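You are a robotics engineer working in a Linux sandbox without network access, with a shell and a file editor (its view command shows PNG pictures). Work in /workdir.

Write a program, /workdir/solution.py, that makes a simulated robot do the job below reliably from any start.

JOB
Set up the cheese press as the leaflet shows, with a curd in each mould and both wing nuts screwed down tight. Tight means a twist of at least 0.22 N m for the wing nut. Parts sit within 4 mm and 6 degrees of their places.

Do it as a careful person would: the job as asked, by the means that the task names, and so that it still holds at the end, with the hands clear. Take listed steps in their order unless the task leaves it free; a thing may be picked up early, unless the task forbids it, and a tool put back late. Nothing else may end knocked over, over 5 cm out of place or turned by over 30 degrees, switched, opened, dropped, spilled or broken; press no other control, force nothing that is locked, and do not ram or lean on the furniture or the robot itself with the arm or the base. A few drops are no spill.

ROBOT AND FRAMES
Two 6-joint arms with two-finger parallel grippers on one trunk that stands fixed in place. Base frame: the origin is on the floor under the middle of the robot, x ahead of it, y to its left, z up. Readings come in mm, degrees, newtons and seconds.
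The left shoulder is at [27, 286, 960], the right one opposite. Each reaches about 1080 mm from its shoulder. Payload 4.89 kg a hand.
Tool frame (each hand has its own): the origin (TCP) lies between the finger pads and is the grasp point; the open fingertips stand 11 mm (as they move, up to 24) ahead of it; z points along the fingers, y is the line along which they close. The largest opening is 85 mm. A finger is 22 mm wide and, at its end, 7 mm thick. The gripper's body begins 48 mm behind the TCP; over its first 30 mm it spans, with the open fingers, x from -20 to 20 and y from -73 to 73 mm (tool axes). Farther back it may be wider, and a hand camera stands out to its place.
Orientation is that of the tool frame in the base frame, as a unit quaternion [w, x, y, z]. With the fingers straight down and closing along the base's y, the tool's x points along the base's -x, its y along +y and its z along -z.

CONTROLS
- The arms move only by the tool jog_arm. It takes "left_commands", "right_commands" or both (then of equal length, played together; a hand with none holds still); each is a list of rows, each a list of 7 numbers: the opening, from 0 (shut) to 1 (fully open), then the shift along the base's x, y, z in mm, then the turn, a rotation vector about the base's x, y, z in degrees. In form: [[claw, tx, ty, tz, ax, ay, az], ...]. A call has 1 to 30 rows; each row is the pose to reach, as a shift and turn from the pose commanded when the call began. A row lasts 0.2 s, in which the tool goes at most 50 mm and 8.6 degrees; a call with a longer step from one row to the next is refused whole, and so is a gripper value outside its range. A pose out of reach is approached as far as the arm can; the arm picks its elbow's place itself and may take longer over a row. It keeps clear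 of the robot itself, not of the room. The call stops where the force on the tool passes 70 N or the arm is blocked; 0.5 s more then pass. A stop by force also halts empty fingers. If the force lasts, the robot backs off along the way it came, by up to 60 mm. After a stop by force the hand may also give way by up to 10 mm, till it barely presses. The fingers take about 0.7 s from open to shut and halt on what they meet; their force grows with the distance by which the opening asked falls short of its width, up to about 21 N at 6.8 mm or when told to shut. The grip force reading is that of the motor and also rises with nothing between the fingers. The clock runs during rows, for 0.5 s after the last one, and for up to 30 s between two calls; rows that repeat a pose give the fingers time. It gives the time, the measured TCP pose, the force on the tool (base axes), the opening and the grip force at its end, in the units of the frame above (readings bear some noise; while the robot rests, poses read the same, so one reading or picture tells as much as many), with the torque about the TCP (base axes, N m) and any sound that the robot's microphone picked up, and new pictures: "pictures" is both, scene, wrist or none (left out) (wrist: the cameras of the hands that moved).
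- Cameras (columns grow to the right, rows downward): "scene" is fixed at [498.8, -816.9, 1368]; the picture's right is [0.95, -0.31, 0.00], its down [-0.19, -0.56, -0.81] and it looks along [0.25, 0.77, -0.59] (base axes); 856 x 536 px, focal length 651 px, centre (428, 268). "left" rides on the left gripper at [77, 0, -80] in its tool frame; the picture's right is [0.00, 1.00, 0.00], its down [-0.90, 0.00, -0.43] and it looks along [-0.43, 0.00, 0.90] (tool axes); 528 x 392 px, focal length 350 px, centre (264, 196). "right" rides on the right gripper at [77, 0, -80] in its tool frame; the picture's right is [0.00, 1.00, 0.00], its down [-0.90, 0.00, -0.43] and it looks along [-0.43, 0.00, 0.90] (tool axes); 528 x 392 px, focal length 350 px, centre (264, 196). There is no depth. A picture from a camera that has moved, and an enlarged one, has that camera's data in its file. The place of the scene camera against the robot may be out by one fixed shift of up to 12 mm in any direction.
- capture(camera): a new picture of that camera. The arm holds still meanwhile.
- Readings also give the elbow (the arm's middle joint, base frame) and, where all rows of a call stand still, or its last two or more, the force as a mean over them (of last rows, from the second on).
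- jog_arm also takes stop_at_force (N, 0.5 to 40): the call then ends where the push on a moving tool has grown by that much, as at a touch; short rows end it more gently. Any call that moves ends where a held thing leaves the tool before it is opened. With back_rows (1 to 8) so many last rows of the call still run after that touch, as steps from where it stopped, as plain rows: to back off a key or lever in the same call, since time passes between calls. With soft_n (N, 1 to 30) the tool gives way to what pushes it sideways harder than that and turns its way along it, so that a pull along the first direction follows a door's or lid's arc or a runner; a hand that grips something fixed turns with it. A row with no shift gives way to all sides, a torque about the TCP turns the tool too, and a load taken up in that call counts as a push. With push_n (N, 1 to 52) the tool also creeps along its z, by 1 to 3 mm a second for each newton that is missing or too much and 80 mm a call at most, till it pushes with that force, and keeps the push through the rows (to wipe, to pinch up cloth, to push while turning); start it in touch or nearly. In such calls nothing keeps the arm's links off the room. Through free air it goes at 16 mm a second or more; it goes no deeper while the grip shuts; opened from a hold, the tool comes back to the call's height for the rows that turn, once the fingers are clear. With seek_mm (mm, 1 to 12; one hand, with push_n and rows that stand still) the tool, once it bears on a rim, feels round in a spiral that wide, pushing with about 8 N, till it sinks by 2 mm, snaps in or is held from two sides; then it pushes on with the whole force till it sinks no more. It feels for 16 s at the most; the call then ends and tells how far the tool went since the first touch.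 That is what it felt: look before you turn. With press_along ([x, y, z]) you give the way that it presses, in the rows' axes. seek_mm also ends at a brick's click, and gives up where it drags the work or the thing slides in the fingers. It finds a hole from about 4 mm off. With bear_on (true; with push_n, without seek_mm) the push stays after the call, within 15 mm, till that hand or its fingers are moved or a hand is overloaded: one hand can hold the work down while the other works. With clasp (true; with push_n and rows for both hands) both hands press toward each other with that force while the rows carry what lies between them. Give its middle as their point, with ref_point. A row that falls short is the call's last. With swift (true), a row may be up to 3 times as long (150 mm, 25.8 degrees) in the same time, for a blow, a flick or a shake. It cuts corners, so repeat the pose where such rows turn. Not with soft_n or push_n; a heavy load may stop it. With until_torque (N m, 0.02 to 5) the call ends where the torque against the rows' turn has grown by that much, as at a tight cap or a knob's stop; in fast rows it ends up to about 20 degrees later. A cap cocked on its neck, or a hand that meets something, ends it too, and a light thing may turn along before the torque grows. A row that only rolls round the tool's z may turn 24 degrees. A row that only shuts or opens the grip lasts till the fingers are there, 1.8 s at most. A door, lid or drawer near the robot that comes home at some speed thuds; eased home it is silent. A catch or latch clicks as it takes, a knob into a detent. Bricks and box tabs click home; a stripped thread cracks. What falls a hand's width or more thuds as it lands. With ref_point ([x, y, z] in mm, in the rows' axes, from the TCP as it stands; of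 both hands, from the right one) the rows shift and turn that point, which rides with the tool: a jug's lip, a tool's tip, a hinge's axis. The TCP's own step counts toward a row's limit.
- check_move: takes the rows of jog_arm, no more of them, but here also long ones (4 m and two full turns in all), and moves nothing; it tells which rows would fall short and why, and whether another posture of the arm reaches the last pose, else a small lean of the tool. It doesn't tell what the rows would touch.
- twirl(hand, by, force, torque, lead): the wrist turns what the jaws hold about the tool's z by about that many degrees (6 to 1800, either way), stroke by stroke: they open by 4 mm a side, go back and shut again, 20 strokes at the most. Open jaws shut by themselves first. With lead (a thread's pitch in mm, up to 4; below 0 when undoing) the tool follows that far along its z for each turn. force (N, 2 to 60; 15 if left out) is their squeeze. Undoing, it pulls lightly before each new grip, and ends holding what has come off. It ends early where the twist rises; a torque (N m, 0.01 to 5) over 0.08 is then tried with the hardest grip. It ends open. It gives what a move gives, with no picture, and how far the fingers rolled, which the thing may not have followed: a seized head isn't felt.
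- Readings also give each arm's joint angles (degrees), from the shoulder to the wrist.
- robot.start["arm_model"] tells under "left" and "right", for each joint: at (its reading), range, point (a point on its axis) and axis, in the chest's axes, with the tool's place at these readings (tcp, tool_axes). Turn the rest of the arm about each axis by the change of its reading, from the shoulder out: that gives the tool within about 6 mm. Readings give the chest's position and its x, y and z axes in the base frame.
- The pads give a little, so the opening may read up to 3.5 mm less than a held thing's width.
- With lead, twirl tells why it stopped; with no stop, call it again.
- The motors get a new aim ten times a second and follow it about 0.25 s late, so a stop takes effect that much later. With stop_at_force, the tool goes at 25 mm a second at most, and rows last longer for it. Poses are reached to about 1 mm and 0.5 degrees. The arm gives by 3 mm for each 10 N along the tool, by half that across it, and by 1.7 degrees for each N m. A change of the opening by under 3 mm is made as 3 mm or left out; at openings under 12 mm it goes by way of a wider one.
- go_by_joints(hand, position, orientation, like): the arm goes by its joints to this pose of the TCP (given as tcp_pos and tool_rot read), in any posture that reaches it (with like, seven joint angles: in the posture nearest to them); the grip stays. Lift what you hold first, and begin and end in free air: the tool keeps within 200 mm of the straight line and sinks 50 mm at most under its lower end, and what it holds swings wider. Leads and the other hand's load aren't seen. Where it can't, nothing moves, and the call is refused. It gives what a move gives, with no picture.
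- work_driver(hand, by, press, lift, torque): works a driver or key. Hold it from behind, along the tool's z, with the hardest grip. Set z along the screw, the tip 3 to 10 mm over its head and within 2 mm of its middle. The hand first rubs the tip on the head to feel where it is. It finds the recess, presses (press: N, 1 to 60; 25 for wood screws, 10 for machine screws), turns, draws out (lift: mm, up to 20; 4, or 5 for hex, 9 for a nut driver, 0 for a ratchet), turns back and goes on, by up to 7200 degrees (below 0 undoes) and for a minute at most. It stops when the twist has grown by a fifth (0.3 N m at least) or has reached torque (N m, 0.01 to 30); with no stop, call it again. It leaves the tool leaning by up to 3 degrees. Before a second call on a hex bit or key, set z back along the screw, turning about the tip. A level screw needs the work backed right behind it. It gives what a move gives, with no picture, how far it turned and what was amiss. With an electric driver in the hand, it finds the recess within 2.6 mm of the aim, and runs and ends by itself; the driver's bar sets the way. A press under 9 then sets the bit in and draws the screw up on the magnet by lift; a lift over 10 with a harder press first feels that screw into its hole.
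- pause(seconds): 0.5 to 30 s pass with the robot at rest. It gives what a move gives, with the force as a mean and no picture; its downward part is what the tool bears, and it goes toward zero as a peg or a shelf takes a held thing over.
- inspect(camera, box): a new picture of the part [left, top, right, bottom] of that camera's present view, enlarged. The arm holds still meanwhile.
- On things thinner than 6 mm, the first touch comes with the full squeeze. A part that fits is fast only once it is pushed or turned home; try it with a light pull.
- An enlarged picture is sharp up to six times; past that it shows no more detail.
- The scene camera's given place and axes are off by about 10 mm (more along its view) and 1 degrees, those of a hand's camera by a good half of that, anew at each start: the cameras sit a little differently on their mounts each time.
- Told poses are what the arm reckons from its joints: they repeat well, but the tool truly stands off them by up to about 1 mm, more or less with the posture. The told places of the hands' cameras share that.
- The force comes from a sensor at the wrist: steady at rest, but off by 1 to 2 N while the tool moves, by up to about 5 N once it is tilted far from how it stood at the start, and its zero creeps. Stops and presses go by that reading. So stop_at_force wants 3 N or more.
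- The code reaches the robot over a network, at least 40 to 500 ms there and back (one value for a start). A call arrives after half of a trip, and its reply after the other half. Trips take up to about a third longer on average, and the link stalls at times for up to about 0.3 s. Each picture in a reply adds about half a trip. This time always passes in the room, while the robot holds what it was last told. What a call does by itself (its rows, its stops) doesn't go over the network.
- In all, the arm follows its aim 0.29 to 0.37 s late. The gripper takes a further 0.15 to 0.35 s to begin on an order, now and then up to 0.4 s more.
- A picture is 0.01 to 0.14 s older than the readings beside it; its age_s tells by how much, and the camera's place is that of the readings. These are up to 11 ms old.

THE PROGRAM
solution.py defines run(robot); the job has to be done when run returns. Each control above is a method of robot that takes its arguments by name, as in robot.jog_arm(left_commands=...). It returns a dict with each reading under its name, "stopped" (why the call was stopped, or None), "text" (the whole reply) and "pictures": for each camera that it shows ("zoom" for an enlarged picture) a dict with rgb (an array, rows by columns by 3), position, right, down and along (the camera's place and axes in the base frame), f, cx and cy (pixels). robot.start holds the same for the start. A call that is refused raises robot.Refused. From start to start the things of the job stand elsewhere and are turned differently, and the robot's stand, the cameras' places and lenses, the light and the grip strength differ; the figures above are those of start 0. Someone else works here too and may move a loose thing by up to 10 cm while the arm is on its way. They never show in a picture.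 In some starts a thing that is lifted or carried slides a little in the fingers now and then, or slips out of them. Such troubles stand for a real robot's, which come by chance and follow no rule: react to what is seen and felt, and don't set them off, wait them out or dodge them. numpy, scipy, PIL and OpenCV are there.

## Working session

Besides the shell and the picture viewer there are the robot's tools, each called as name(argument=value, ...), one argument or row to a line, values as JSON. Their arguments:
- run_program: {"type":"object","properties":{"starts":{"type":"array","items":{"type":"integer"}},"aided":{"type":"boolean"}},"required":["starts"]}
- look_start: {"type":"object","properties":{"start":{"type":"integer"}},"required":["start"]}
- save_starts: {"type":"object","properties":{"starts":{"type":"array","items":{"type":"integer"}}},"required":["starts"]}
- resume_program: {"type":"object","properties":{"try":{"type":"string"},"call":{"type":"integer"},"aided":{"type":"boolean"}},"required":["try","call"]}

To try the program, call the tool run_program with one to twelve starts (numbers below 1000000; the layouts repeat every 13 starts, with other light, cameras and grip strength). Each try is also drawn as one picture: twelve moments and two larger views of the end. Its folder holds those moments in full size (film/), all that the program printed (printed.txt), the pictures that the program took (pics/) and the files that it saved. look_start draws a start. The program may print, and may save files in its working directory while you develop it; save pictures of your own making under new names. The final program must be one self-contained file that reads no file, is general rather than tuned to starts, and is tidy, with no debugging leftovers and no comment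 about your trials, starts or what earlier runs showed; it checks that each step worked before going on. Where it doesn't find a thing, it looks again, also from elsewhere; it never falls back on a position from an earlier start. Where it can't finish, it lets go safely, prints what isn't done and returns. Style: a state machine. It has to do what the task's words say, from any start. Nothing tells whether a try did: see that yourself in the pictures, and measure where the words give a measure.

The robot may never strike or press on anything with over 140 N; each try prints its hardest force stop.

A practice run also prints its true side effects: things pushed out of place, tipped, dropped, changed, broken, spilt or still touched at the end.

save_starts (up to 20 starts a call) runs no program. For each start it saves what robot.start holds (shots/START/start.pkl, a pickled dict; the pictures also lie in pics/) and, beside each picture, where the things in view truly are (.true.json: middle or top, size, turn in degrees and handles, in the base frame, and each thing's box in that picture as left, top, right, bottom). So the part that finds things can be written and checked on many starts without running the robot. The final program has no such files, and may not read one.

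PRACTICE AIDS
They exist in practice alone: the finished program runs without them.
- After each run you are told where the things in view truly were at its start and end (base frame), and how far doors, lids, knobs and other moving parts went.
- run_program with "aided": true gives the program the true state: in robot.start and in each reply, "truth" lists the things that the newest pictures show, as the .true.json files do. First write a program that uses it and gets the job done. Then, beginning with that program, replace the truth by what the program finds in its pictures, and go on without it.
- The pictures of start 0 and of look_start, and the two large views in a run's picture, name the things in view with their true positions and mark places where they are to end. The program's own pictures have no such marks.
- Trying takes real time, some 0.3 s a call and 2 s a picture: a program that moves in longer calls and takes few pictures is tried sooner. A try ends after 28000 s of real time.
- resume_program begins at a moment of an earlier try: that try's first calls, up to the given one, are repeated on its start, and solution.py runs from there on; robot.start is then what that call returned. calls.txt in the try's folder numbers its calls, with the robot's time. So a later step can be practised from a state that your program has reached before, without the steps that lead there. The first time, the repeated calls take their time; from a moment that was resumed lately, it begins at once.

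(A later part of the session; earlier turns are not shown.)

```bash
cd /workdir/dev; sed -n 296,335p h_job.py; cat b_shape.py
```

```text
            return self.locate if self.mishaps < 2 else self.lose_track
        self.grasp = grasp
        if grasp.at_ground:
            return self.stand_up
        arm.move(shifted(arm.tool, (15 if thing.kind is BASE else 25) * Z), 6)
        return self.carry

    def stand_up(self):
        """Puts a fallen nut on its foot. It creeps out of a grip at the very fingertips, so this is one move."""
        self.travel(self.arm, shifted(self.grasp.release, 1.0 * Z))
        self.let_go()
        self.scene.level(self.thing, 40)
        return self.check_set_down

    def grip(self, grasp, tool):
        """Brings the fingers round the thing, feeling for the ground if need be, and shuts them. Returns success."""
        arm = grasp.arm
        if (arm.feel(tool, 5) or 0) > 2.5:
            return False
        if grasp.at_ground:
            advance = (pad_tip(grasp.width) - pad_tip(arm.width)) * -tool[2, 2]
            arm.feel(shifted(tool, -(advance + 4) * Z), 3, 12)
            tool = shifted(tool, np.clip(arm.tool[2, 3] + advance + 0.9 - tool[2, 3], -1.5, 1.5) * Z)
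            arm.move(shifted(tool, -0.4 * Z), 2)
        arm.set_fingers(grasp.width - 2.5 if self.thing.kind is CURD else 0)
        grasp.held = grasp.as_taken = shifted(grasp.held, (inverse(arm.tool) @ tool)[:3, 3] * (1, 0, 1))
        return -4.5 < arm.width - grasp.width < 3

    def look_at_held(self, also=np.zeros((0, 3))):
        """Finds how the thing sits in the fingers; it may have slid or turned. Returns the picture."""
        grasp, kind = self.grasp, self.thing.kind
        if not grasp.holds:
            raise Trouble(f"the {kind.name} has left the fingers")
        view = self.arm.zoom(np.vstack([apply(self.arm.tool @ grasp.held, kind.hull), also]), 15)
        still, slid = fits_in_hand(kind, view, grasp.as_taken, grasp.width)
        best = slid if slid.support > still.support + 0.12 else still
        if best.support < 0.35:
            raise Trouble(f"the {kind.name} doesn't show in the fingers")
        grasp.held, self.thing.place = inverse(view.tool) @ best.place, best.place
        if best is slid:


# ---------------------------------------------------------------- shapes

class Solid:
    """A box given by its middle and half sizes or, with a bore (which may be 0), a tube about its own z."""

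    def __init__(self, place, half, bore=None):
        self.place, self.half, self.bore, self.round = place, np.array(half, float), bore, bore is not None
        self.back = inverse(place)

    def moved(self, by):
        return Solid(by @ self.place, self.half, self.bore)

    def distance(self, points):
        p = points @ self.back[:3, :3].T + self.back[:3, 3]
        if self.round:
            gaps = np.hypot(p[..., 0], p[..., 1]) - self.half[0], np.abs(p[..., 2]) - self.half[2]
        else:
            gaps = [np.abs(p[..., k]) - self.half[k] for k in range(3)]
        return np.sqrt(sum(np.maximum(g, 0) ** 2 for g in gaps)) + np.minimum(np.maximum.reduce(gaps), 0)

    def surface(self, spacing):
        """Points spread over the surface."""
        ticks = [np.linspace(-h, h, 1 + int(np.ceil(2 * h / spacing))) for h in self.half]
        if self.round:
            rim = self.half[0] * bearing(np.linspace(0, 360, 4 * len(ticks[0]), endpoint=False))
            points = np.vstack([rim + z * Z for z in ticks[2]] + [0.5 * rim[::2] + z * Z for z in ticks[2][[0, -1]]])
        else:
            points = grid(*ticks)
            points = points[np.any(np.abs(points) > self.half - 1e-6, axis=1)]
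        return apply(self.place, points)

    def hides(self, points, eye, grow):
        """Whether the solid, grown by so much, stands between each point and the eye."""
        half = np.maximum(self.half + grow, 0.01)
        origin = apply(self.back, eye)
        ray = apply(self.back, points) - origin
        ray[np.abs(ray) < 1e-9] = 1e-9
        first, last = (-half - origin) / ray, (half - origin) / ray
        first, last = np.minimum(first, last), np.maximum(first, last)
        if self.round:
            a, b = ray[:, 0] ** 2 + ray[:, 1] ** 2, ray[:, :2] @ origin[:2]
            root = np.sqrt(np.maximum(b * b - a * (origin[:2] @ origin[:2] - half[0] ** 2), 0))
            first[:, :2], last[:, :2] = ((-b - root) / a)[:, None], ((-b + root) / a)[:, None]
        first, last = np.maximum(first.max(1), 0), np.minimum(last.min(1), 1)
        if not self.bore:
            return first < last
        widest = np.maximum(*(np.hypot(*(origin[:2] + t[:, None] * ray[:, :2]).T) for t in (first, last)))
        return (first < last) & (widest > self.bore - grow)


def block(x, y, z):
    """A box from its three spans."""
    spans = np.sort(np.array([x, y, z], float), axis=1)
    return Solid(pose(position=spans.mean(1)), (spans[:, 1] - spans[:, 0]) / 2)


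def rod(radius, low, high, x=0.0, bore=0.0):
    return Solid(pose(position=(x, 0, (low + high) / 2)), (radius, radius, (high - low) / 2), bore)


class Shape:
    """The edges and solids of a thing. Its origin is the middle of its foot, z up, x along its length."""

    def __init__(self, spacing):
        self.spacing, self.solids, self.barrels = spacing, [], []
        self.points, self.tangents, self.facing, self.skin, self.skin_facing = np.zeros((5, 0, 3))

    def add(self, points, tangents, facing=(0, 0, 0)):
        """Edge points. With facing, they count only when seen from that side."""
        self.points = np.vstack([self.points, points])
        self.tangents = np.vstack([self.tangents, np.broadcast_to(tangents, points.shape)])
        self.facing = np.vstack([self.facing, np.broadcast_to(facing, points.shape)])

    def paint(self, points, facing):
        """Points on the surface where the thing's colour is looked for."""
        points = np.array(points, float)
        self.skin = np.vstack([self.skin, points])
        self.skin_facing = np.vstack([self.skin_facing, np.broadcast_to(facing, points.shape)])

    def paint_barrel(self, radius, heights):
        out = bearing(np.arange(0.0, 360, 20))
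        for z in heights:
            self.paint(radius * out + z * Z, out)

    def paint_disc(self, radius, z, facing, count=8):
        self.paint(radius * bearing(np.arange(count) * 360 / count) + z * Z, facing)

    def paint_grid(self, xs, ys, z, facing):
        self.paint([(x, y, z) for x in xs for y in ys], facing)

    def steps(self, length, least=2):
        count = max(least, int(round(length / self.spacing)))
        return (np.arange(count) + 0.5) / count

    def line(self, a, b, facing=(0, 0, 0)):
        a, b = np.array(a, float), np.array(b, float)
        self.add(a + self.steps(np.linalg.norm(b - a))[:, None] * (b - a), unit(b - a), facing)

    def loop(self, corners):
        for a, b in zip(corners, np.roll(corners, 1, axis=0)):
            self.line(a, b)

    def rectangle(self, length, width, z, x=0.0):
        self.loop([(x + i * length / 2, j * width / 2, z) for i, j in ((1, 1), (-1, 1), (-1, -1), (1, -1))])

    def ring(self, radius, z, x=0.0, facing=(0, 0, 0)):
        angles = 360 * self.steps(2 * np.pi * radius, 16)
        self.add(radius * bearing(angles) + (x, 0, z), bearing(angles + 90), facing)

    def barrel(self, radius, low, high, x=0.0, bore=0.0):
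        """A cylinder whose flanks show as edges."""
        self.solids.append(rod(radius, low, high, x, bore))
        self.barrels.append((radius, x, low + (high - low) * self.steps(high - low)))

    def slab(self, length, width, low, high):
        self.solids.append(block((-length / 2, length / 2), (-width / 2, width / 2), (low, high)))
        self.rectangle(length, width, high)
        self.rectangle(length, width, low)

    def outline(self, eye):
        """Points on the edges that face the eye, with their tangents, all in the shape's frame."""
        front = np.sum(self.facing * (eye - self.points), axis=1) >= 0
        points, tangents = [self.points[front]], [self.tangents[front]]
        for radius, x, heights in self.barrels:
            to_eye = eye - (x, 0, 0)
            spread = np.degrees(np.arccos(min(1.0, radius / max(np.hypot(*to_eye[:2]), 1e-6))))
            for side in (-spread, spread) if spread > 35 else ():
                points.append(radius * bearing(heading(to_eye) + side) + (x, 0, 0) + heights[:, None] * Z)
                tangents.append(np.tile(Z, (len(heights), 1)))
        points, tangents = np.vstack(points), np.vstack(tangents)
        seen = ~hidden(points, eye, self.solids, -0.25)
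        return points[seen], tangents[seen]


def hidden(points, eye, solids, grow):
    out = np.zeros(len(points), bool)
    if len(points):
        middle = points.mean(0)
        sight, spread = unit(middle - eye), np.linalg.norm(points - middle, axis=1).max()
        for solid in solids:
            offset = solid.place[:3, 3] - eye
            if np.linalg.norm(offset - (offset @ sight) * sight) < np.linalg.norm(solid.half) + spread + grow:
                out |= solid.hides(points, eye, grow)
    return out


# ---------------------------------------------------------------- the things of the job

POST_X, POST_TOP, BASE_TOP = 90.0, 194.0, 30.0
POCKET_X, PAN_FLOOR, WING_SPAN = 31.5, 3.0, 42.0
BOARD_THICKNESS, RAIL_HEIGHT = 12.0, 9.0
BOARD_HALF = np.array([370.0, 150.0])
BASE_HALF = np.array([115.0, 65.0])


def base_shape():
    s = Shape(6)
    s.slab(229.5, 129.5, 2, 26.8)
    s.rectangle(143.4, 75.4, 33.1)
    s.rectangle(131.4, 64.3, 33.1)
    for x in (-POST_X, POST_X):
        s.ring(9.15, 31.4, x)
        s.ring(3.05, POST_TOP, x)
        s.barrel(3.7, 34, 146, x)
        s.barrel(4.1, 146, POST_TOP - 1, x)
    s.paint_grid(np.linspace(-105, 105, 8), (-55, -45, 45, 55), BASE_TOP, Z)
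    return s


def post_shape():
    """The upper end of a post, its origin under it at the foot of the base."""
    s = Shape(1.5)
    s.ring(3.05, POST_TOP)
    s.barrel(4.1, 150, POST_TOP - 1)
    return s


def board_shape():
    s = Shape(12)
    s.solids += [block((x - 5, x + 5), (-15, 135), (BOARD_THICKNESS, BOARD_THICKNESS + RAIL_HEIGHT)) for x in (200, 310)]
    for k in (-1, 1):
        s.line((-355, k * 149.6, 11.4), (355, k * 149.6, 11.4))
        s.line((k * 369.6, -135, 11.4), (k * 369.6, 135, 11.4))
    return s


def leaflet_shape():
    s = Shape(12)
    s.loop([(-210, -96, 2), (210, -96, 2), (210, 27, 264), (-210, 27, 264)])
    s.solids.append(Solid(pose(turn(-25 * X), (0, -31, 132)), (210, 3, 147)))
    s.paint([(x, -96 + 0.47 * z, z) for x in np.linspace(-204, 204, 12) for z in (6, 40, 90, 140)], -Y + 0.47 * Z)
    return s


def pan_shape():
    s = Shape(4)
    s.rectangle(125.2, 58.9, 16.2)
    s.solids += [block((-62.5, 62.5), (-29.5, 29.5), (0, PAN_FLOOR)), block((-4.5, 4.5), (-29.5, 29.5), (0, 14))]
    for k in (-1, 1):
        for x in (4.8, 58.6):
            s.line((k * x, -24, 14.2), (k * x, 24, 14.2))
        s.solids += [block((-62.5, 62.5), (k * 27, k * 29.5), (0, 14)), block((k * 59, k * 62.5), (-29.5, 29.5), (0, 14))]
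    s.paint_grid((-50, -32, -14, 14, 32, 50), (-16, 0, 16), 8, Z)
    return s


def mould_shape():
    s = Shape(3)
    s.barrel(25.5, 0, 57, bore=22.2)
    s.ring(25.5, 0)
    s.ring(25.5, 57.4)
    s.ring(22.2, 57.2, facing=Z)
    s.ring(22.2, 0, facing=-Z)
    s.paint_barrel(25, (12, 24, 36, 48))
    s.paint_disc(24, 57.5, Z, 16)
    return s


def curd_shape():
    s = Shape(3)
    s.barrel(21, 3, 45)
    s.solids.append(rod(18, 0, 48))
    for z, outer in ((3, 0), (45, 48)):
        s.ring(21, z)
        s.ring(18, outer)
    s.paint_barrel(20, (10, 24, 38))
    s.paint_disc(12, 48, Z)
    s.paint_disc(12, 0, -Z)
    return s


def follower_shape():
    s = Shape(2.5)
    s.barrel(21.5, 1, 12.2)
    s.barrel(11, 12.2, 37.2)
    s.ring(21.5, 1)
    s.ring(21.5, 12.2)
    s.ring(11, 37.2)
    s.paint_disc(17, 13, Z, 12)
    s.paint_disc(7, 38, Z, 6)
    s.paint_disc(14, 0, -Z)
    s.paint_barrel(10.5, (27,))
    return s


def spring_shape():
    s = Shape(2)
    s.barrel(9.6, 1.5, 28.5)
    s.ring(9.6, 1.5)
    s.ring(9.6, 28.5)
    s.ring(6.9, 28.7, facing=Z)
    s.ring(6.9, 1.3, facing=-Z)
    s.paint_barrel(8.5, (5, 12, 18, 25))
    s.paint_disc(8, 29, Z)
    return s


def bar_shape(width, thickness):
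    s = Shape(4)
    s.slab(216, width, 0, thickness)
    s.solids = [block((-108, 108), (-width / 2, width / 2), (0, thickness - 2))]
    for x in (-POST_X, POST_X):
        s.ring(4.7, thickness - 2, x)
    s.paint_grid(np.linspace(-75, 75, 9), (-width / 4, width / 4), thickness, Z)
    s.paint_grid((-102, 102), (-width / 4, width / 4), thickness, Z)
    return s


def nut_shape():
    s = Shape(1.6)
    s.barrel(9.3, 0, 11)
    s.ring(9.4, 0)
    s.ring(9.2, 11.1)
    s.ring(4.2, 12, facing=Z)
    s.ring(5.2, 0, facing=-Z)
    wing = [(9.5, 3.2), (15.9, 6.0), (20.9, 16.0), (19.9, 23.8), (13.0, 23.8), (7.5, 13.0)]
    for k in (-1, 1):
        s.solids.append(Solid(pose(turn(k * 25 * Y), (k * 14.5, 0, 14.4)), (4.0, 1.7, 8.5)))
        for side in (-1, 1):
            corners = [(k * x, side * 1.7, z) for x, z in wing]
            for a, b in zip(corners, corners[1:]):
                s.line(a, b, side * Y + 0.12 * Z)
            s.paint([(k * x, side * 1.7, z) for x, z in ((13, 8), (12, 13), (17, 14), (15, 18), (17, 21))], side * Y)
    s.paint_barrel(8.5, (6,))
    s.paint(7.3 * bearing(np.arange(0.0, 360, 30)) + 11 * Z, Z)
    return s


def pad_shape():
    """The crisp edges of the open fingers, in the tool frame."""
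    s = Shape(1.5)
    for k in (-1, 1):
        s.line((11.2, k * 44.05, -24), (11.2, k * 44.05, 6))
        s.line((11.2, k * 49.2, -24), (11.2, k * 49.2, 2))
        s.line((11.2, k * 44.6, -26.5), (11.2, k * 48.8, -26.5))
        s.line((10.1, k * 43.6, 9), (10.1, k * 48.8, 9))
        s.line((6, k * 42.6, 10.95), (-6, k * 42.6, 10.95))
        s.line((-10.65, k * 42.6, 5), (-10.65, k * 42.6, -20))
    return s


def pad_tip(opening):
    """How far the fingertips stand ahead of the TCP."""
    return np.sqrt(57.5 ** 2 - (37 - (85 - min(opening, 85)) / 2) ** 2) - 33.0


def finger_solids(opening):
    """What of the gripper can hide things from its own camera, in the tool frame."""
    tip, gap = pad_tip(opening), opening / 2
    solids = [block((-20, 20), (-70, 70), (-105, -50))]
    for k in (-1, 1):
        solids += [block((-11, 11), (k * gap, k * (gap + 7.5)), (tip - 38, tip)),
                   block((-8, 8), (k * gap, k * (gap + 13)), (tip - 38, tip - 7)),
                   block((-16, 16), (k * gap, k * (gap + 30)), (tip - 64, tip - 39))]
    return solids


def hand_balls(opening, width=None):
    """Balls (x, y, z, radius with a margin) that cover the hand in the tool frame, down to where its tips shut on width."""
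    tip, gap, side = pad_tip(opening if width is None else width), opening / 2, 44 + opening / 8
    finger = [(x, gap + 3.75, tip - z, 4.5) for x in (-7.3, -2.4, 2.4, 7.3) for z in (3.75, 10, 17, 25, 34)]
    finger += [(x, gap + y, tip, 0.8) for x in (-11, 11) for y in (0, 7.5)]
    finger += [(x, gap + 8, tip - z, 7) for x in (-3, 3) for z in (13, 23, 33)]
    finger += [(x, gap + y, tip - 50, 15) for x in (-5, 5) for y in (8, 20)]
    finger += [(0, y, z, 25) for y in (side / 3, side * 2 / 3, side) for z in (-68, -90)]
    body = [(0, 0, -68, 23)] + [(0, 0, z, 44) for z in (-130, -160, -195)]
    body += [(x, 0, z, 20) for x, z in ((80, -90), (96, -97), (92, -108), (70, -112), (52, -124), (-47, -100), (-47, -116))]
    return np.array(finger + [(x, -y, z, r) for x, y, z, r in finger] + body, float)


def swept_hand(opening):
    """The same with the space between the fingers filled, as they may open or shut on the way."""
    between = grid([0], np.linspace(-opening / 2, opening / 2, 7), [pad_tip(0) - 10, pad_tip(0) - 30])
    return np.vstack([hand_balls(opening), np.c_[between, np.full(len(between), 11.0)]])
```

```bash
cd /workdir/dev; cat x_dbg.py; cat a_geom.py
```

```text
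# ---- development only
import pickle, time, traceback, os
np.set_printoptions(precision=1, suppress=True, linewidth=200)
_log = open('log.txt', 'w'); _print = print; _S = dict(n=0, calls=0, t=0, truth=[], job=None)
def log(*a): _print('[%d %.0fs]' % (_S['calls'], _S['t']), *a, file=_log, flush=True)
def print(*a): log('**', *a)
def _draw(view, shape, place, tag, blockers=()):
    im = view.rgb.copy()
    for u in view.outline(shape, place, blockers)[1]: cv2.circle(im, tuple(np.round(u * 16).astype(int)), 16, (255, 0, 255), -1, cv2.LINE_AA, 4)
    _S['n'] += 1; os.makedirs('ov', exist_ok=True); cv2.putText(im, '%d %s' % (_S['n'], tag), (4, 14), 0, .5, (0, 255, 0))
    cv2.imwrite('ov/%03d.jpg' % _S['n'], im[..., ::-1]); return _S['n']
_KN = {'base': 'press base', 'pan': 'pan', 'mould': 'mould', 'curd': 'curd', 'follower': 'follower', 'wooden bar': 'wooden', 'spring': 'spring', 'red bar': 'red', 'wing nut': 'nut', 'leaflet': 'leaflet'}
def _err(thing):
    T = [t for t in _S['truth'] if _KN.get(thing.kind.name, '?') in t['name']]
    if not T: return ''
    t = min(T, key=lambda t: np.linalg.norm(t['centre'] - thing.middle)); return 'ERR %s tilt %s' % (thing.middle - t['centre'], t['tilt'])
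class _Robot:
    def __init__(s, r): s.r = r; s.start = r.start; s.Refused = r.Refused
    def __getattr__(s, k):
        def f(**kw):
            out = getattr(s.r, k)(**kw); _S['calls'] += 1; _S['t'] = out.get('t', _S['t'])
            if out.get('truth'): _S['truth'] = out['truth']
            _S['ff'] = {h: out.get(h + '_finger_force') for h in ('left', 'right')}
            if _S['calls'] > OPT.get('stop', 1e9): raise KeyError('stop')
            if OPT.get('watch') and k == 'jog_arm':
                T = s.r.capture(camera='scene').get('truth', [])
                h = 'left' if 'left_commands' in kw else 'right'
                log('   watch', out[h + '_tcp_pos'], [(t['name'][-8:], np.array(t['centre']), t.get('turn')) for t in T if OPT['watch'] in t['name']])
                if OPT.get('rows'): log(np.array(kw[h + '_commands']))
            extra = [l[:160] for l in out['text'].split('\n') if ('sound' in l or 'heard' in l or 'microphone' in l)]
            if (out.get('stopped') and 'as much as was asked' not in out['stopped']) or extra:
                h = 'left' if 'left_commands' in kw else 'right'
                log('   stop:', str(out['stopped'])[:90], out.get(h + '_ft_force'), 'w', out.get(h + '_width'), extra or '')
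            return out
        return f
_refit = Scene.refit
def refit(self, thing, views, slack=None, spread=12.0):
    out = _refit(self, thing, views, slack, spread); kind = thing.kind
    n = _draw(views[-1], kind.shape, out.place, '%s %.2f' % (kind.name, out.score), self.solids([thing]))
    log('   fit#%d' % n, kind.name, '%.2f/%.2f' % (out.score, out.support), 'moved', out.middle - thing.middle, '%.1f' % kind.turned(thing.place, out.place), 'tilt %.1f' % tilt(out.place), 'z %.1f' % (out.place[2, 3] - self.table - 12), _err(out))
    return out
Scene.refit = refit
_fih = fits_in_hand
def fits_in_hand(kind, view, held, width):
    a, b = _fih(kind, view, held, width); best = b if b.support > a.support + .12 else a
    n = _draw(view, kind.shape, best.place, 'held %.2f' % best.support)
    d = lambda f: '%.2f %s %s' % (f.support, apply(inverse(view.tool) @ f.place, kind.middle) - apply(held, kind.middle), turn_vector((inverse(view.tool) @ f.place)[:3, :3] @ held[:3, :3].T))
    log('   held#%d' % n, kind.name, d(a), 'SLID' if best is b else '|', d(b), _err(Thing(kind, best.place)))
    return a, b
_fit = fit
def fit(shape, guess, views, slack=FREE, reaches=(3.0, 2.0, 1.2, 0.8), blockers=(), axes=np.eye(3)):
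    out = _fit(shape, guess, views, slack, reaches, blockers, axes)
    if shape is POST.shape: log('   post#%d' % _draw(views[0], shape, out.place, 'post', blockers), '%.2f' % out.support, out.count, out.place[:3, 3] - guess[:3, 3], out.spread[:2])
    return out
_search = Scene.search
def search(self, kind, views, wanted, margin):
    out = _search(self, kind, views, wanted, margin)
    log('   search', kind.name, wanted, [('%.2f' % t.score, t.middle.round().tolist(), round(float(tilt(t.place)))) for t in out])
    return out
Scene.search = search
_roll = Arm.roll
def roll(self, angle, rate, sink=0.0, **o):
    b = self.tool; out = _roll(self, angle, rate, sink, **o)
    if self.asked < 30: log('   roll %.0f did %.1f' % (angle, wrap(heading(b[:3, 0]) - heading(self.tool[:3, 0]) - angle) + angle), 'z %.1f' % self.tool[2, 3], 'T %.2f %.2f %.2f' % tuple(self.torque), self.force, 'w', self.width)
    return out
Arm.roll = roll
_sf = Arm.set_fingers
def set_fingers(self, o):
    _sf(self, o)
    if not (_S['job'] and _S['job'].strokes): log('   fingers %.0f' % o, self.width, 'N', _S['ff'][self.side], 'Tz %.2f' % self.torque[2], self.force)
Arm.set_fingers = set_fingers
_feel = Arm.feel
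def feel(self, goal, force, slow=5.0):
    out = _feel(self, goal, force, slow); log('   feel left', None if out is None else round(out, 1), self.force); return out
Arm.feel = feel
def _state(name):
    f = getattr(Job, name)
    def g(self, *a):
        if self.troubles + self.reviews + len(self.failed) > OPT.get('bad', 5) and name != 'finish': log('GIVE UP'); return self.finish
        if name == 'hold_base' and OPT.get('noscrew'): return self.finish
        if name == 'choose':
            r, S = self.robot, [x.robot for x in self.arms]
            self.robot = None
            for x in self.arms: x.robot = None
            self.views = []
            class P(pickle.Pickler):
                def persistent_id(s, o):
                    if isinstance(o, Kind): return [k for k, v in globals().items() if v is o][0]
                def reducer_override(s, o):
                    if type(o).__name__ in ('Job', 'Arm', 'Scene', 'Thing', 'Seat', 'Camera', 'Kinematics', 'Grasp'): return (dict, ({'__cls': type(o).__name__},), None, None, iter(o.__dict__.items()))
                    return NotImplemented
            os.makedirs('st', exist_ok=True); P(open('st/%d.pkl' % (_S['calls']), 'wb')).dump(self)
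            self.robot = r
            for x in self.arms: x.robot = r
        else: log(name.upper(), self.thing.kind.name if self.thing else '', self.thing.middle if self.thing else '')
        return f(self, *a)
    setattr(Job, name, g)
for _n in ('survey', 'review', 'choose', 'locate', 'take', 'carry', 'stand_up', 'set_aside', 'check_set_down', 'fit_in', 'check_fitted', 'hold_base', 'choose_nut', 'reach_nut', 'recover', 'finish'): _state(_n)
_pp = pressing_pose
def pressing_pose(*a):
    t0 = time.time(); t = _pp(*a); log('   pressing', None if t is None else (t[:3, 3], t[:3, 2], t[:3, 0]), '%.1f s' % (time.time() - t0)); return t
_pg = Job.plan_grasp
def plan_grasp(self):
    g = _pg(self); log('   grasp', g.arm.side, 'lean %.0f cost %.1f' % (lean_of(g.tool), g.cost), g.tool[:3, 3], '%.1f %.1f' % (g.width, g.opening), g.family[0], 'release lean %.0f' % lean_of(g.release), g.release[:3, 3]); return g
Job.plan_grasp = plan_grasp
_carry = Job.carry
def carry(self):
    if OPT.get('hold'):
        for k in range(OPT['hold']):
            self.arm.note(self.robot.pause(seconds=10)); log('   hold', self.arm.width, _S['ff']); self.look_at_held()
    return _carry(self)
Job.carry = carry
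def run(robot):
    t0 = time.time(); r = _Robot(robot)
    try:
        if RESUME:
            class U(pickle.Unpickler):
                def persistent_load(s, k): return globals()[k]
                def find_class(s, m, n): return (lambda *a: None) if n == 'getattr' else super().find_class(m, n)
            done = {}
            def back(o):
                if isinstance(o, (list, tuple)): return type(o)(back(x) for x in o)
                if isinstance(o, dict) and '__cls' in o:
                    if id(o) not in done:
                        done[id(o)] = x = object.__new__(globals()[o['__cls']]); x.__dict__.update({k: back(v) for k, v in o.items() if k != '__cls'})
                    return done[id(o)]
                return o
            job = back(U(open('/workdir/runs/%s/st/%d.pkl' % RESUME, 'rb')).load()); job.robot = r; _S['calls'] = RESUME[1]
            for a in job.arms: a.robot = r
            job.survey = job.choose
            job.failed = getattr(job, 'failed', []); job.strokes = getattr(job, 'strokes', 0); job.holder = None
            for st in job.seats: st.snug = getattr(st, 'snug', False)
            for new, old in zip(seats_in_order(), job.seats if len(job.seats) == 13 else []): old.most_lean = new.most_lean
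            if len(job.seats) == 2:
                for old in job.seats: old.most_lean = seats_in_order()[-1].most_lean
        else:
            job = Job(r)
            if OPT.get('only'): job.seats = job.seats[-2:]
        _S['job'] = job
        job.run()
        _print('placed', sum(bool(s.thing) for s in job.seats), 'tight', sum(s.tight for s in job.seats), 'troubles', job.troubles, 'reviews', job.reviews, 'handlings', job.handlings, 'real %.0f' % (time.time() - t0))
    except Exception:
        log(traceback.format_exc()); _print(traceback.format_exc()[-300:])
import cv2
import numpy as np
from scipy import ndimage
from scipy.spatial import ConvexHull
from scipy.spatial.transform import Rotation

# ---------------------------------------------------------------- geometry
# Lengths are mm and angles degrees. A pose is a 4 x 4 matrix.

X, Y, Z = np.eye(3)
DOWN = np.diag([-1.0, 1.0, -1.0])


def unit(v):
    v = np.asarray(v, float)
    return v / np.maximum(np.linalg.norm(v, axis=-1, keepdims=True), 1e-9)


def grid(*axes):
    return np.stack(np.meshgrid(*axes, indexing="ij"), -1).reshape(-1, len(axes)).astype(float)


def turn(vector):
    """Rotation matrix (or matrices) of a rotation vector."""
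    return Rotation.from_rotvec(np.array(vector, float), degrees=True).as_matrix()


def turn_vector(matrix):
    return Rotation.from_matrix(matrix).as_rotvec(degrees=True)


def pose(rotation=np.eye(3), position=(0, 0, 0)):
    rotation, position = np.asarray(rotation, float), np.asarray(position, float)
    out = np.zeros(np.broadcast_shapes(rotation.shape[:-2], position.shape[:-1]) + (4, 4))
    out[..., :3, :3], out[..., :3, 3], out[..., 3, 3] = rotation, position, 1
    return out


def flat_pose(x, y, z, yaw=0.0):
    return pose(turn(yaw * Z), (x, y, z))


def inverse(p):
    back = np.swapaxes(p[..., :3, :3], -1, -2)
    return pose(back, -(back @ p[..., :3, 3:])[..., 0])


def apply(p, points):
    """Points (n x 3) carried by one pose or by each of several."""
    points = np.asarray(points, float)
    if points.ndim == 1:
        return p[..., :3, :3] @ points + p[..., :3, 3]
    return points @ np.swapaxes(p[..., :3, :3], -1, -2) + p[..., None, :3, 3]


def shifted(p, shift):
    return pose(p[..., :3, :3], p[..., :3, 3] + shift)


def turned_about(p, vector, point):
    r = turn(vector)
    return pose(r, point - r @ point) @ p


def shortest_turn(a, b):
    """Rotation vector that takes direction a to direction b."""
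    axis = np.cross(a, b)
    angle = np.degrees(np.arctan2(np.linalg.norm(axis, axis=-1), np.sum(a * b, -1)))
    return unit(axis) * angle[..., None]


def heading(v):
    return np.degrees(np.arctan2(v[..., 1], v[..., 0]))


def bearing(angle):
    a = np.radians(angle)
    return np.stack([np.cos(a), np.sin(a), np.zeros_like(a)], -1)


def wrap(angle, period=360.0):
    return (angle + period / 2) % period - period / 2


def tilt(p):
    return np.degrees(np.arccos(np.clip(p[..., 2, 2], -1, 1)))


def apart(a, b):
    """Level distance between two poses."""
    return np.linalg.norm(a[..., :2, 3] - b[..., :2, 3], axis=-1)


def hand_pose(position, yaw=0.0, lean=(0, 0, 0)):
    """Tool pose with the fingers down, turned by yaw, then tipped by the rotation vector lean."""
    return pose(turn(lean) @ turn(np.multiply.outer(yaw, Z)) @ DOWN, position)


class Kinematics:
    """Closed-form inverse kinematics of one arm, elbow up and wrist forward."""

    def __init__(self, start, side):
        model = start["arm_model"][side]
        axes = np.array(start["chest axes"])
        points = np.array(model["point"]) @ axes + start["chest position"]
        tcp = np.array(model["tcp"]) @ axes + start["chest position"]
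        across = np.array(model["axis"][1]) @ axes
        forward = unit(np.array(model["axis"][5]) @ axes)
        in_plane = lambda v: np.linalg.norm(v - (v @ across) * across)
        self.root = points[0]
        self.upper, self.fore = in_plane(points[3] - points[1]), in_plane(points[4] - points[3])
        self.offset = (points[5] - self.root) @ across
        self.wrist = abs((points[6] - points[5]) @ forward)
        self.hand = np.linalg.norm(tcp - points[5] - ((tcp - points[5]) @ forward) * forward)

    def solve(self, tools):
        """Reach to spare (mm, below 0 where it fails), wrist roll, and points along the arm."""
        along = tools[..., :3, 2]
        wrist = tools[..., :3, 3] - self.hand * along - self.root
        radius = np.maximum(np.hypot(wrist[..., 0], wrist[..., 1]), abs(self.offset) + 1)
        out = bearing(heading(wrist) - np.degrees(np.arcsin(self.offset / radius)))
        across = np.cross(Z, out)
        pivot = unit(np.cross(along, across))
        bend = wrist - self.wrist * pivot
        knuckle = bend - self.offset * across
        span = np.linalg.norm(knuckle, axis=-1)
        roll = np.degrees(np.arctan2(np.sum(tools[..., :3, 1] * pivot, -1), -np.sum(tools[..., :3, 0] * pivot, -1)))
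        spare = np.minimum(self.upper + self.fore - span, span - 250)
        spare = np.minimum(spare, 300 * (0.88 - np.abs(np.sum(along * across, -1))))
        spare = np.minimum(spare, 3 * (165 - np.abs(roll)))
        line = unit(knuckle)
        near = np.clip((span ** 2 + self.upper ** 2 - self.fore ** 2) / (2 * span), 0, self.upper)[..., None]
        elbow = near * line + np.sqrt(self.upper ** 2 - near ** 2) * np.cross(line, across)
        links = [wrist, (wrist + bend) / 2, bend, (bend + knuckle) / 2, knuckle,
                 0.75 * knuckle + 0.25 * elbow, 0.5 * knuckle + 0.5 * elbow]
        return spare, roll, np.stack(links, -2) + self.root

    def spare(self, tools):
        return self.solve(tools)[0]

    def overreach(self, tools):
        """How far the poses lie beyond the stretched arm."""
        knuckle = self.solve(tools)[2][..., 4, :]
        return np.linalg.norm(knuckle - self.root, axis=-1) - self.upper - self.fore

    def lean_and_yaw(self, tool):
        """The arguments of hand_pose for a tool pose, the yaw unwrapped as the wrist has to turn."""
        lean = shortest_turn(-Z, tool[:3, 2])
        yaw = heading(-(turn(-lean) @ tool[:3, 0]))
        roll = self.solve(tool)[1]
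        straight = heading(tool[:3, 3] - self.root) - roll
        return lean, straight + wrap(yaw - straight)

    def between(self, a, b, step=40.0, angle=7.5):
        """Poses from a (left out) to b, the wrist turning the way that its range allows."""
        (lean_a, yaw_a), (lean_b, yaw_b) = self.lean_and_yaw(a), self.lean_and_yaw(b)
        swing = np.hypot(1.1 * np.linalg.norm(lean_b - lean_a), abs(yaw_b - yaw_a) + 0.35 * np.linalg.norm(lean_b - lean_a))
        count = int(np.ceil(max(np.linalg.norm(b[:3, 3] - a[:3, 3]) / step, swing / angle, 1)))
        s = np.arange(1, count + 1)[:, None] / count
        return hand_pose(a[:3, 3] + s * (b[:3, 3] - a[:3, 3]), yaw_a + s[:, 0] * (yaw_b - yaw_a),
                         lean_a + s * (lean_b - lean_a))
```

```bash
cd /workdir/dev; cat d_view.py
```

```text
# ---------------------------------------------------------------- pictures and edge fitting

MOUNT = pose(turn(-25.44 * Y) @ turn(90 * Z), (77, 0, -80))


# Bounds on ln(red / green), ln(green / blue) and brightness, after the colour cast is taken out.
COLOURS = {
    "blue": ((-0.5, -0.12), (-0.5, -0.08), (25, 220)),
    "wood": ((0.06, 0.48), (0.17, 0.68), (45, 300)),
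    "white": ((-0.08, 0.07), (-0.08, 0.15), (90, 300)),
    "cream": ((-0.05, 0.12), (0.05, 0.5), (80, 300)),
    "red": ((0.55, 3.0), (-0.3, 0.4), (25, 220)),
    "brass": ((-0.05, 0.6), (0.55, 4.0), (25, 300)),
    "steel": ((-0.12, 0.14), (-0.13, 0.14), (0, 170)),
}


class Camera:
    """How a camera truly sits, as a correction to its told pose, and the gains that undo its colour cast."""

    def __init__(self):
        self.fix, self.gain = np.eye(4), np.ones(3)

    def balance(self, views):
        """Sets the gains so that the blue board and the wooden table get their usual hues."""
        pixels = np.vstack([view.rgb[::4, ::4].reshape(-1, 3) for view in views]).astype(float)
        red, blue = pixels[:, 0], pixels[:, 2]
        board, table = pixels[(blue > 1.25 * red) & (blue > 50)], pixels[(red > 1.5 * blue) & (red > 150)]
        if min(len(board), len(table)) > 100:
            gain = np.sqrt((64, 88, 120) / np.median(board, 0) * (205, 160, 100) / np.median(table, 0))
            self.gain = gain / gain.mean()


def sample(image, pixels):
    return cv2.remap(image, np.ascontiguousarray(pixels, np.float32), None, cv2.INTER_LINEAR)


class View:
    """One picture, with the tool pose and opening at which a hand camera took it."""

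    def __init__(self, picture, camera, opening=None):
        self.rgb, self.camera = picture["rgb"], camera
        self.f, self.centre = picture["f"], np.array([picture["cx"], picture["cy"]]) - 0.5
        axes = np.array([picture["right"], picture["down"], picture["along"]], float).T
        self.told = pose(Rotation.from_matrix(axes).as_matrix(), picture["position"])
        self.tool = self.told @ inverse(MOUNT)
        self.size = np.array(self.rgb.shape[1::-1])
        self.gripper = [] if opening is None else [solid.moved(self.tool) for solid in finger_solids(opening)]
        self.cache = {}

    @property
    def place(self):
        return self.told @ self.camera.fix

    @property
    def eye(self):
        return self.place[:3, 3]

    def project(self, points):
        """Pixels and depths of points in the base frame."""
        place = self.place
        local = (points - place[:3, 3]) @ place[:3, :3]
        depth = np.maximum(local[..., 2], 1.0)
        return self.centre + self.f * local[..., :2] / depth[..., None], depth

    def sweep(self, points, shifts):
        """Pixels of every point under every shift."""
        place = self.place
        points, shifts = np.float32((points - place[:3, 3]) @ place[:3, :3]), np.float32(shifts @ place[:3, :3])
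        x, y, depth = (points[:, k] + shifts[:, k, None] for k in range(3))
        scale = np.float32(self.f) / np.maximum(depth, 1)
        return cv2.merge([x * scale + np.float32(self.centre[0]), y * scale + np.float32(self.centre[1])])

    def inside(self, pixels, border=2):
        return np.all((pixels >= border) & (pixels <= self.size - 1 - border), axis=-1)

    def blurred(self, sigma):
        sigma = 0.7 * 1.6 ** max(0, round(np.log(sigma / 0.7) / np.log(1.6)))
        if sigma not in self.cache:
            self.cache[sigma] = cv2.GaussianBlur(self.rgb.astype(np.float32), (0, 0), sigma)
        return self.cache[sigma]

    def free(self):
        """A picture that is 1 where the gripper is not in the way."""
        if "free" not in self.cache:
            spots = np.stack(np.meshgrid(*(np.arange(1.5, n, 4) for n in self.size)), -1)
            rays = np.dstack([(spots - self.centre) / self.f, np.ones(spots.shape[:2])]).reshape(-1, 3)
            covered = hidden(apply(self.place, 200 * rays), self.eye, self.gripper, 2.0).reshape(spots.shape[:2])
            self.cache["free"] = cv2.resize(1 - covered.astype(np.float32), tuple(self.size))
        return self.cache["free"]

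    def tint(self, colour):
        """A picture of how well each pixel has that colour, from 0 to 1."""
        if colour not in self.cache:
            red, green, blue = np.moveaxis(self.blurred(0.7) * self.camera.gain.astype(np.float32) + 8, 2, 0)
            values = np.log(red / green), np.log(green / blue), (red + green + blue) / 3
            self.cache[colour] = np.prod([np.clip(0.5 + np.minimum(v - low, high - v) / soft, 0, 1) for v, (low, high), soft
                                          in zip(values, COLOURS[colour], (0.05, 0.06, 30))], axis=0)
        return self.cache[colour]

    def grain(self, blur):
        """A smaller picture of which way the edges run within blur pixels (as a doubled angle), and its scale."""
        level = max(0, round(np.log(blur / 1.6) / np.log(1.5)))
        if ("grain", level) not in self.cache:
            scale = 1.5 ** -int(level)
            small = cv2.resize(self.blurred(0.7), None, fx=scale, fy=scale, interpolation=cv2.INTER_AREA)
            across, down = (cv2.Sobel(np.log(small + 30), -1, k, 1 - k, scale=1 / 8) for k in (1, 0))
            xx, yy, xy = ((a * b).sum(2) for a, b in ((across, across), (down, down), (across, down)))
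            field = np.dstack([xx - yy, 2 * xy]) / (xx + yy + 0.07 ** 2)[..., None]
            self.cache["grain", level] = 1.3 * cv2.GaussianBlur(field, (0, 0), 1.3), scale
        return self.cache["grain", level]

    def edge_match(self, shape, place, shifts, blur, fingers=True):
        """For each shift of a shape: how many of its edge points lie on edges, and how many are in sight."""
        points, tangents = shape.outline(apply(inverse(place), self.eye))
        every = 1 + len(points) // 60
        points, tangents = apply(place, points[::every]), tangents[::every] @ place[:3, :3].T
        pixels, depth = self.project(points)
        x, y = unit(self.project(points + tangents)[0] - pixels).T
        field, scale = self.grain(blur * self.f / depth.mean())
        pixels = self.sweep(points, shifts)
        seen = sample(self.free(), pixels) if fingers else self.inside(pixels)
        field = sample(field, (pixels + 0.5) * scale - 0.5)
        return np.array([(field[..., 0] * seen) @ (y * y - x * x) - (field[..., 1] * seen) @ (2 * x * y), seen.sum(1)]) / len(x)

    def colour_match(self, shape, colour, place, shifts, blockers=()):
        """For each shift of a shape: how much of its skin has the colour, and how much is in sight."""
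        eye = apply(inverse(place), self.eye)
        points = apply(place, shape.skin[np.sum(shape.skin_facing * unit(eye - shape.skin), 1) > 0.25])
        points = points[~hidden(points, self.eye, blockers, 1.0)]
        if not len(points):
            return np.zeros((2, len(shifts)))
        pixels = self.sweep(points, shifts)
        seen = sample(self.free(), pixels)
        return np.array([np.sum(sample(self.tint(colour), pixels) * seen, 1), np.sum(seen, 1)])

    def outline(self, shape, place, blockers=(), fingers=True):
        """The edge points of a shape that this picture can show: points, pixels, normals and depths."""
        points, tangents = shape.outline(apply(inverse(place), self.eye))
        points, tangents = apply(place, points), tangents @ place[:3, :3].T
        pixels, depth = self.project(points)
        along = self.project(points + 0.5 * tangents)[0] - pixels
        keep = self.inside(pixels, 3) & (np.linalg.norm(along, axis=1) * depth / self.f > 0.1)
        keep[keep] = ~hidden(points[keep], self.eye, blockers, 1.0)
        if fingers:
            keep[keep] = ~hidden(points[keep], self.eye, self.gripper, 1.0)
        return points[keep], pixels[keep], unit(along[keep, ::-1] * (1, -1)), depth[keep]

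    def nearest_edges(self, pixels, normals, reach):
        """Offset (pixels) and strength (0 to 1) of the best edge within reach along each normal."""
        step = reach / 6
        offsets = np.arange(-8, 9) * step
        spots = pixels[:, None] + offsets[:, None] * normals[:, None]
        image, aside = self.blurred(0.9 * step), max(1.2, step) * normals[:, None, ::-1] * (1, -1)
        profile = sum(cv2.remap(image, (spots + k * aside).astype(np.float32), None, cv2.INTER_CUBIC,
                                borderMode=cv2.BORDER_REPLICATE) for k in (-1, 0, 1)) / 3
        slope = np.linalg.norm(profile[:, 2:] - profile[:, :-2], axis=2) * max(1.0, 0.8 / step)
        left, middle, right = slope[:, :-2], slope[:, 1:-1], slope[:, 2:]
        strength = np.where((middle >= left) & (middle > right), middle ** 2 / (middle ** 2 + 14.0 ** 2), 0)
        best = np.argmax(strength * middle ** 0.25 * np.exp(-(offsets[2:-2] / reach) ** 2), axis=1)
        pick = np.arange(len(pixels)), best
        bend = np.minimum(left[pick] - 2 * middle[pick] + right[pick], -1e-6)
        return offsets[2:-2][best] + step * np.clip(0.5 * (left[pick] - right[pick]) / bend, -1, 1), strength[pick]

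    def measure(self, shape, place, reach, blockers=(), fingers=True):
        """How far (mm) each edge lies from where it is expected, and how that depends on a shift of its point."""
        points, pixels, normals, depth = self.outline(shape, place, blockers, fingers)
        if len(points) < 4:
            return None
        pixel = np.median(depth) / self.f
        offset, strength = self.nearest_edges(pixels, normals, max(reach / pixel, 1.8))
        slant = -np.sum(normals * (pixels - self.centre), axis=1) / self.f
        gradient = np.c_[normals, slant] @ self.place[:3, :3].T
        return points, gradient, offset * depth / self.f, strength, max(reach, 1.8 * pixel), pixel


def nudge(place, step, about):
    return shifted(turned_about(place, step[3:], about), step[:3])


def motion_rows(points, gradient, about):
    """Change of each edge's offset with a shift and with a turn about a point."""
    return np.c_[gradient, np.radians(np.cross(points - about, gradient))]


def robust_step(rows, offsets, weights, reach, stiffness, pull):
    """Least squares with outliers left out and a prior: stiffness (matrix) times the step wants to be pull."""
    step = np.zeros(rows.shape[1])
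    for width in (1.5, 1.0, 0.7, 0.5):
        w = weights * np.maximum(1 - ((offsets - rows @ step) / (width * reach)) ** 2, 0) ** 2
        information = (rows.T * w) @ rows + stiffness
        step = np.linalg.solve(information, (rows.T * w) @ offsets + pull)
    return step, information


class Fit:
    """A fitted pose, the share of its edges that were found, how many were looked for, and its spread."""

    def __init__(self, place, support=0.0, count=0, spread=np.full(6, np.inf)):
        self.place, self.support, self.count, self.spread = place, support, count, spread


FLAT = (20, 20, 1.0, 0.02, 0.02, 20)
FREE = (20, 20, 20, 20, 20, 20)


def fit(shape, guess, views, slack=FREE, reaches=(3.0, 2.0, 1.2, 0.8), blockers=(), axes=np.eye(3)):
    """Moves a shape until its edges lie on those in the pictures. slack is how far it may stray, along axes."""
    frame = np.kron(np.eye(2), axes)
    stiffness = frame @ np.diag(1 / np.square(np.array(slack, float))) @ frame.T
    place, result = guess, Fit(guess)
    middle = shape.points.mean(0)
    for reach in reaches:
        about = apply(place, middle)
        found = [m for m in (view.measure(shape, place, reach, blockers) for view in views) if m]
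        if not found:
            return Fit(place)
        rows = np.vstack([motion_rows(m[0], m[1], about) for m in found])
        offsets, strength = (np.concatenate([m[k] for m in found]) for k in (2, 3))
        window, pixel = (np.concatenate([np.full(len(m[2]), m[k]) for m in found]) for k in (4, 5))
        strayed = np.r_[about - apply(guess, middle), turn_vector(place[:3, :3] @ guess[:3, :3].T)]
        weights = strength / (0.6 + pixel + 0.3 * reach) ** 2
        step, information = robust_step(rows, offsets, weights, window, stiffness, -stiffness @ strayed)
        place = nudge(place, step, about)
        near = np.exp(-((offsets - rows @ step) / (0.5 + 0.6 * pixel)) ** 2)
        result = Fit(place, float(np.mean(strength * near)), len(offsets), np.sqrt(np.diag(np.linalg.inv(information))))
    return result


def calibrate_on_fingers(camera, views):
    """Finds how the camera is shifted on its mount from where the open fingers show."""
    camera.fix = np.eye(4)
    shifts = grid(np.arange(-14, 15, 1.5), np.arange(-14, 15, 1.5), np.arange(-20, 21, 2.5))
    score = sum(view.edge_match(PADS, view.tool, -shifts @ view.told[:3, :3].T, 0.8, False)[0] for view in views)
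    camera.fix = pose(position=shifts[np.argmax(score)])
    adjust(views, [], (2.5, 1.5, 1.0))


def adjust(views, things, reaches):
    """Fits the cameras' mounts and the places of some level things together, on the open fingers and those things."""
    cameras = list(dict.fromkeys(view.camera for view in views))
    count = 6 * (len(cameras) + len(things))
    slack = np.array([10, 10, 10, 0.6, 0.6, 0.6] * len(cameras) + [20, 20, 20, 0.02, 0.02, 20] * len(things))
    for reach in reaches:
        parts = []
        for view in views:
            targets = [(view.measure(PADS, view.tool, reach / 2, fingers=False), 3.0, None)]
            for k, thing in enumerate(things):
                targets.append((view.measure(thing.kind.shape, thing.place, reach), 0.3, k))
            for found, weight, k in targets:
                if found:
                    points, gradient, offsets, strength, window, pixel = found
                    rows = np.zeros((len(points), count // 6, 6))
                    rows[:, cameras.index(view.camera)] = (
                        -motion_rows(points, gradient, view.eye) @ np.kron(np.eye(2), view.place[:3, :3]))
                    if k is not None:
                        rows[:, len(cameras) + k] = motion_rows(points, gradient, things[k].place[:3, 3])
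                    parts.append((rows.reshape(-1, count), offsets, weight * strength / (0.3 + pixel + 0.3 * reach) ** 2,
                                  np.full(len(points), window)))
        strayed = np.concatenate([np.r_[c.fix[:3, 3], turn_vector(c.fix[:3, :3])] for c in cameras] + [np.zeros(6 * len(things))])
        steps = robust_step(*map(np.concatenate, zip(*parts)), np.diag(slack ** -2.0), -strayed / slack ** 2)[0].reshape(-1, 6)
        for camera, step in zip(cameras, steps):
            camera.fix = camera.fix @ pose(turn(step[3:]), step[:3])
        for thing, step in zip(things, steps[len(cameras):]):
            thing.place = nudge(thing.place, step, thing.place[:3, 3])
```

```bash
cd /workdir/runs; for s in 3 9 10; do echo == $s; grep -n -A14 "TAKE base" 022_start$s/log.txt | head -40 | cut -c1-210; done
```

```text
== 3
13:[36 82s] TAKE base [836.2  59.5 839.6]
14-[36 82s]    grasp left lean 0 cost 0.0 [746.8  49.  924. ] 8.0 22.0 0 release lean 0 [760.1  87.6 923.4]
15-[38 85s]    fit#2 base 0.87/0.89 moved [ 0.4 -0.   0.5] 0.0 tilt 0.0 z 1.1 ERR [ 0.6 -0.5  1. ] tilt 0
16-[38 85s]    fit#3 base 0.87/0.87 moved [0.2 0.1 0.5] 0.1 tilt 0.1 z 1.1 ERR [ 0.4 -0.4  1. ] tilt 0
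17-[39 89s]    feel left None [-0.5  0.1  0.3]
18-[40 90s]    fingers 0 7.4 N 24.1 Tz 0.03 [-0.6 -0.2  0.8]
19-[41 92s] CARRY base [836.4  59.6 840. ]
20-[42 92s]    held#4 base 0.48 [-1.2  0.8  0.6] [ 0.2  1.4 -0. ] | 0.59 [1.1 0.5 5.8] [-0.1 -0.8  0.3] ERR [1.2 2.1 2.3] tilt 1
21-[44 96s]    held#5 base 0.26 [-0.2  0.6 -0. ] [0.4 0.2 0.1] | 0.34 [ 9.4  0.6 14. ] [ 0.5 -0.2 -0.1] ERR [17.7  7.5  2.6] tilt 1
22-[44 96s] ** Trouble: the base doesn't show in the fingers
23-[44 96s] RECOVER base [835.2  61.1 853.3]
24-[45 98s] SET_ASIDE base [835.2  61.1 853.3]
25-[45 98s] ** Trouble: no place to put the base
26-[45 98s] RECOVER base [835.2  61.1 853.3]
27-[46 99s] SET_ASIDE base [835.2  61.1 853.3]
== 9
13:[37 96s] TAKE base [823.8 -39.9 838.3]
14-[37 96s]    grasp right lean 0 cost 0.0 [734.3 -30.8 922.8] 8.0 22.0 0 release lean 0 [ 711.9 -186.7  922.8]
15-[39 102s]    fit#2 base 0.84/0.85 moved [ 0.  -0.4  0.4] 0.1 tilt 0.0 z 0.4 ERR [-0.1 -0.2 -0.3] tilt 0
16-[39 102s]    fit#3 base 0.81/0.82 moved [ 0.  -0.2  0.6] 0.0 tilt 0.0 z 0.5 ERR [-0.2 -0.1 -0.2] tilt 0
17-[40 106s]    feel left None [0.  0.1 0.6]
18-[41 108s]    fingers 0 7.6 N 27.2 Tz 0.04 [-0.3  0.2  0.2]
19-[42 110s] CARRY base [823.8 -40.1 838.8]
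20-[43 110s]    held#4 base 0.47 [-0.2 -0.8  0.9] [-0.3  0.6  0.2] | 0.57 [ 0.2 -0.6  6.3] [-0.2  0.   0.2] ERR [ 0.7 -1.4  0.6] tilt 1
21-[46 121s]    held#5 base 0.29 [-0.3 -0.5 -0. ] [-0.4  0.3 -0.1] | 0.41 [ 8.2 -0.5 15.6] [-0.2  8.  -0. ] ERR [-15.9   2.3   1.4] tilt 2
22-[46 121s] ** Trouble: the base doesn't show in the fingers
23-[46 121s] RECOVER base [822.7 -41.4 851.6]
24-[47 123s] SET_ASIDE base [822.7 -41.4 851.6]
25-[47 123s] ** Trouble: no place to put the base
26-[47 123s] RECOVER base [822.7 -41.4 851.6]
27-[48 125s] SET_ASIDE base [822.7 -41.4 851.6]
== 10
13:[36 83s] TAKE base [826.9  35.9 838.9]
14-[36 83s]    grasp left lean 0 cost 0.0 [742.1   5.9 923.4] 8.0 22.0 0 release lean 0 [744.8  70.1 923.3]
15-[38 87s]    fit#2 base 0.87/0.88 moved [-0.1  0.2  0. ] 0.1 tilt 0.1 z 0.0 ERR [-0.2  0.  -0.1] tilt 0
16-[38 87s]    fit#3 base 0.87/0.88 moved [-0.   0.   0.2] 0.1 tilt 0.1 z 0.3 ERR [-0.1 -0.1  0.1] tilt 0
17-[39 91s]    feel left None [-0.2 -0.2 -0.2]
18-[40 93s]    fingers 0 7.6 N 25.7 Tz 0.02 [-0.3 -0.6 -0.1]
19-[41 94s] CARRY base [826.9  35.9 839.1]
20-[42 94s]    held#4 base 0.65 [0.  0.1 1.9] [-0.5  0.5  0.2] | 0.57 [-0.6  0.2  6.9] [-0.   0.2 -0.4] ERR [ 1.5  0.8 -0.2] tilt 1
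21-[44 100s]    held#5 base 0.33 [ 0.   0.5 -0.3] [ 0.3 -0.1 -0.1] | 0.39 [0.3 0.  6.8] [-0.1  8.2 -0.1] ERR [12.7 -1.1  1.8] tilt 1
22-[44 100s] ** Trouble: the base doesn't show in the fingers
23-[44 100s] RECOVER base [826.5  35.8 851.8]
24-[45 102s] SET_ASIDE base [826.5  35.8 851.8]
25-[45 102s] ** Trouble: no place to put the base
26-[45 102s] RECOVER base [826.5  35.8 851.8]
27-[46 103s] SET_ASIDE base [826.5  35.8 851.8]
--
46:[82 189s] TAKE base [735.5 -18.1 838.8]
47-[82 189s]    grasp right lean 0 cost 0.0 [ 726.6 -107.7  923.3] 8.0 22.0 0 release lean 0 [ 744.9 -109.9  923.3]
48-[84 194s]    fit#9 base 0.91/0.92 moved [-0.  -0.2  0. ] 0.1 tilt 0.0 z -0.0 ERR [-0.5  0.7 -0.2] tilt 0
49-[84 194s]    fit#10 base 0.87/0.88 moved [-0.  -0.1  0.1] 0.0 tilt 0.0 z 0.0 ERR [-0.5  0.7 -0.1] tilt 0
50-[85 198s]    feel left None [-0.2  0.  -0.1]
51-[86 199s]    fingers 0 7.6 N 25.9 Tz 0.01 [ 0.  -0.4 -0.2]
52-[87 201s] CARRY base [735.5 -18.3 838.9]
53-[88 201s]    held#11 base 0.67 [-0.  -0.2  0.9] [ 0.6  0.1 -0.1] | 0.68 [0.1 0.  4.6] [ 0.9 -1.1  0. ] ERR [-0.1  1.8  0.8] tilt 1
54-[90 204s]    held#12 base 0.69 [ 0.1 -0.3  0.9] [ 0.5  0.1 -0.2] | 0.71 [ 0.6 -0.7  5.1] [ 0.4 -1.3 -0.1] ERR [-0.4  1.8  0.4] tilt 1
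55-[91 206s]    feel left 9.9 [-0.8  0.2 -5.3]
56-[92 208s]    fingers 22 22.4 N 0.0 Tz 0.01 [-0.3  0.  -0.3]
57-[93 210s] CHECK_SET_DOWN base [745.3 -18.5 838.9]
58-[97 217s]    fit#13 base 0.82/0.82 moved [ 0.1 -1.4 -0.2] 0.1 tilt 0.0 z -0.2 ERR [ 0.4  0.2 -0.3] tilt 0
59-[97 217s] LOCATE pan [907.5 424.3 747.8]
60-[103 234s]    fit#14 pan 0.89/0.90 moved [0.1 0.7 0. ] 1.3 tilt 8.9 z -2.1 ERR [-0.4  0.  -0.2] tilt 9
```

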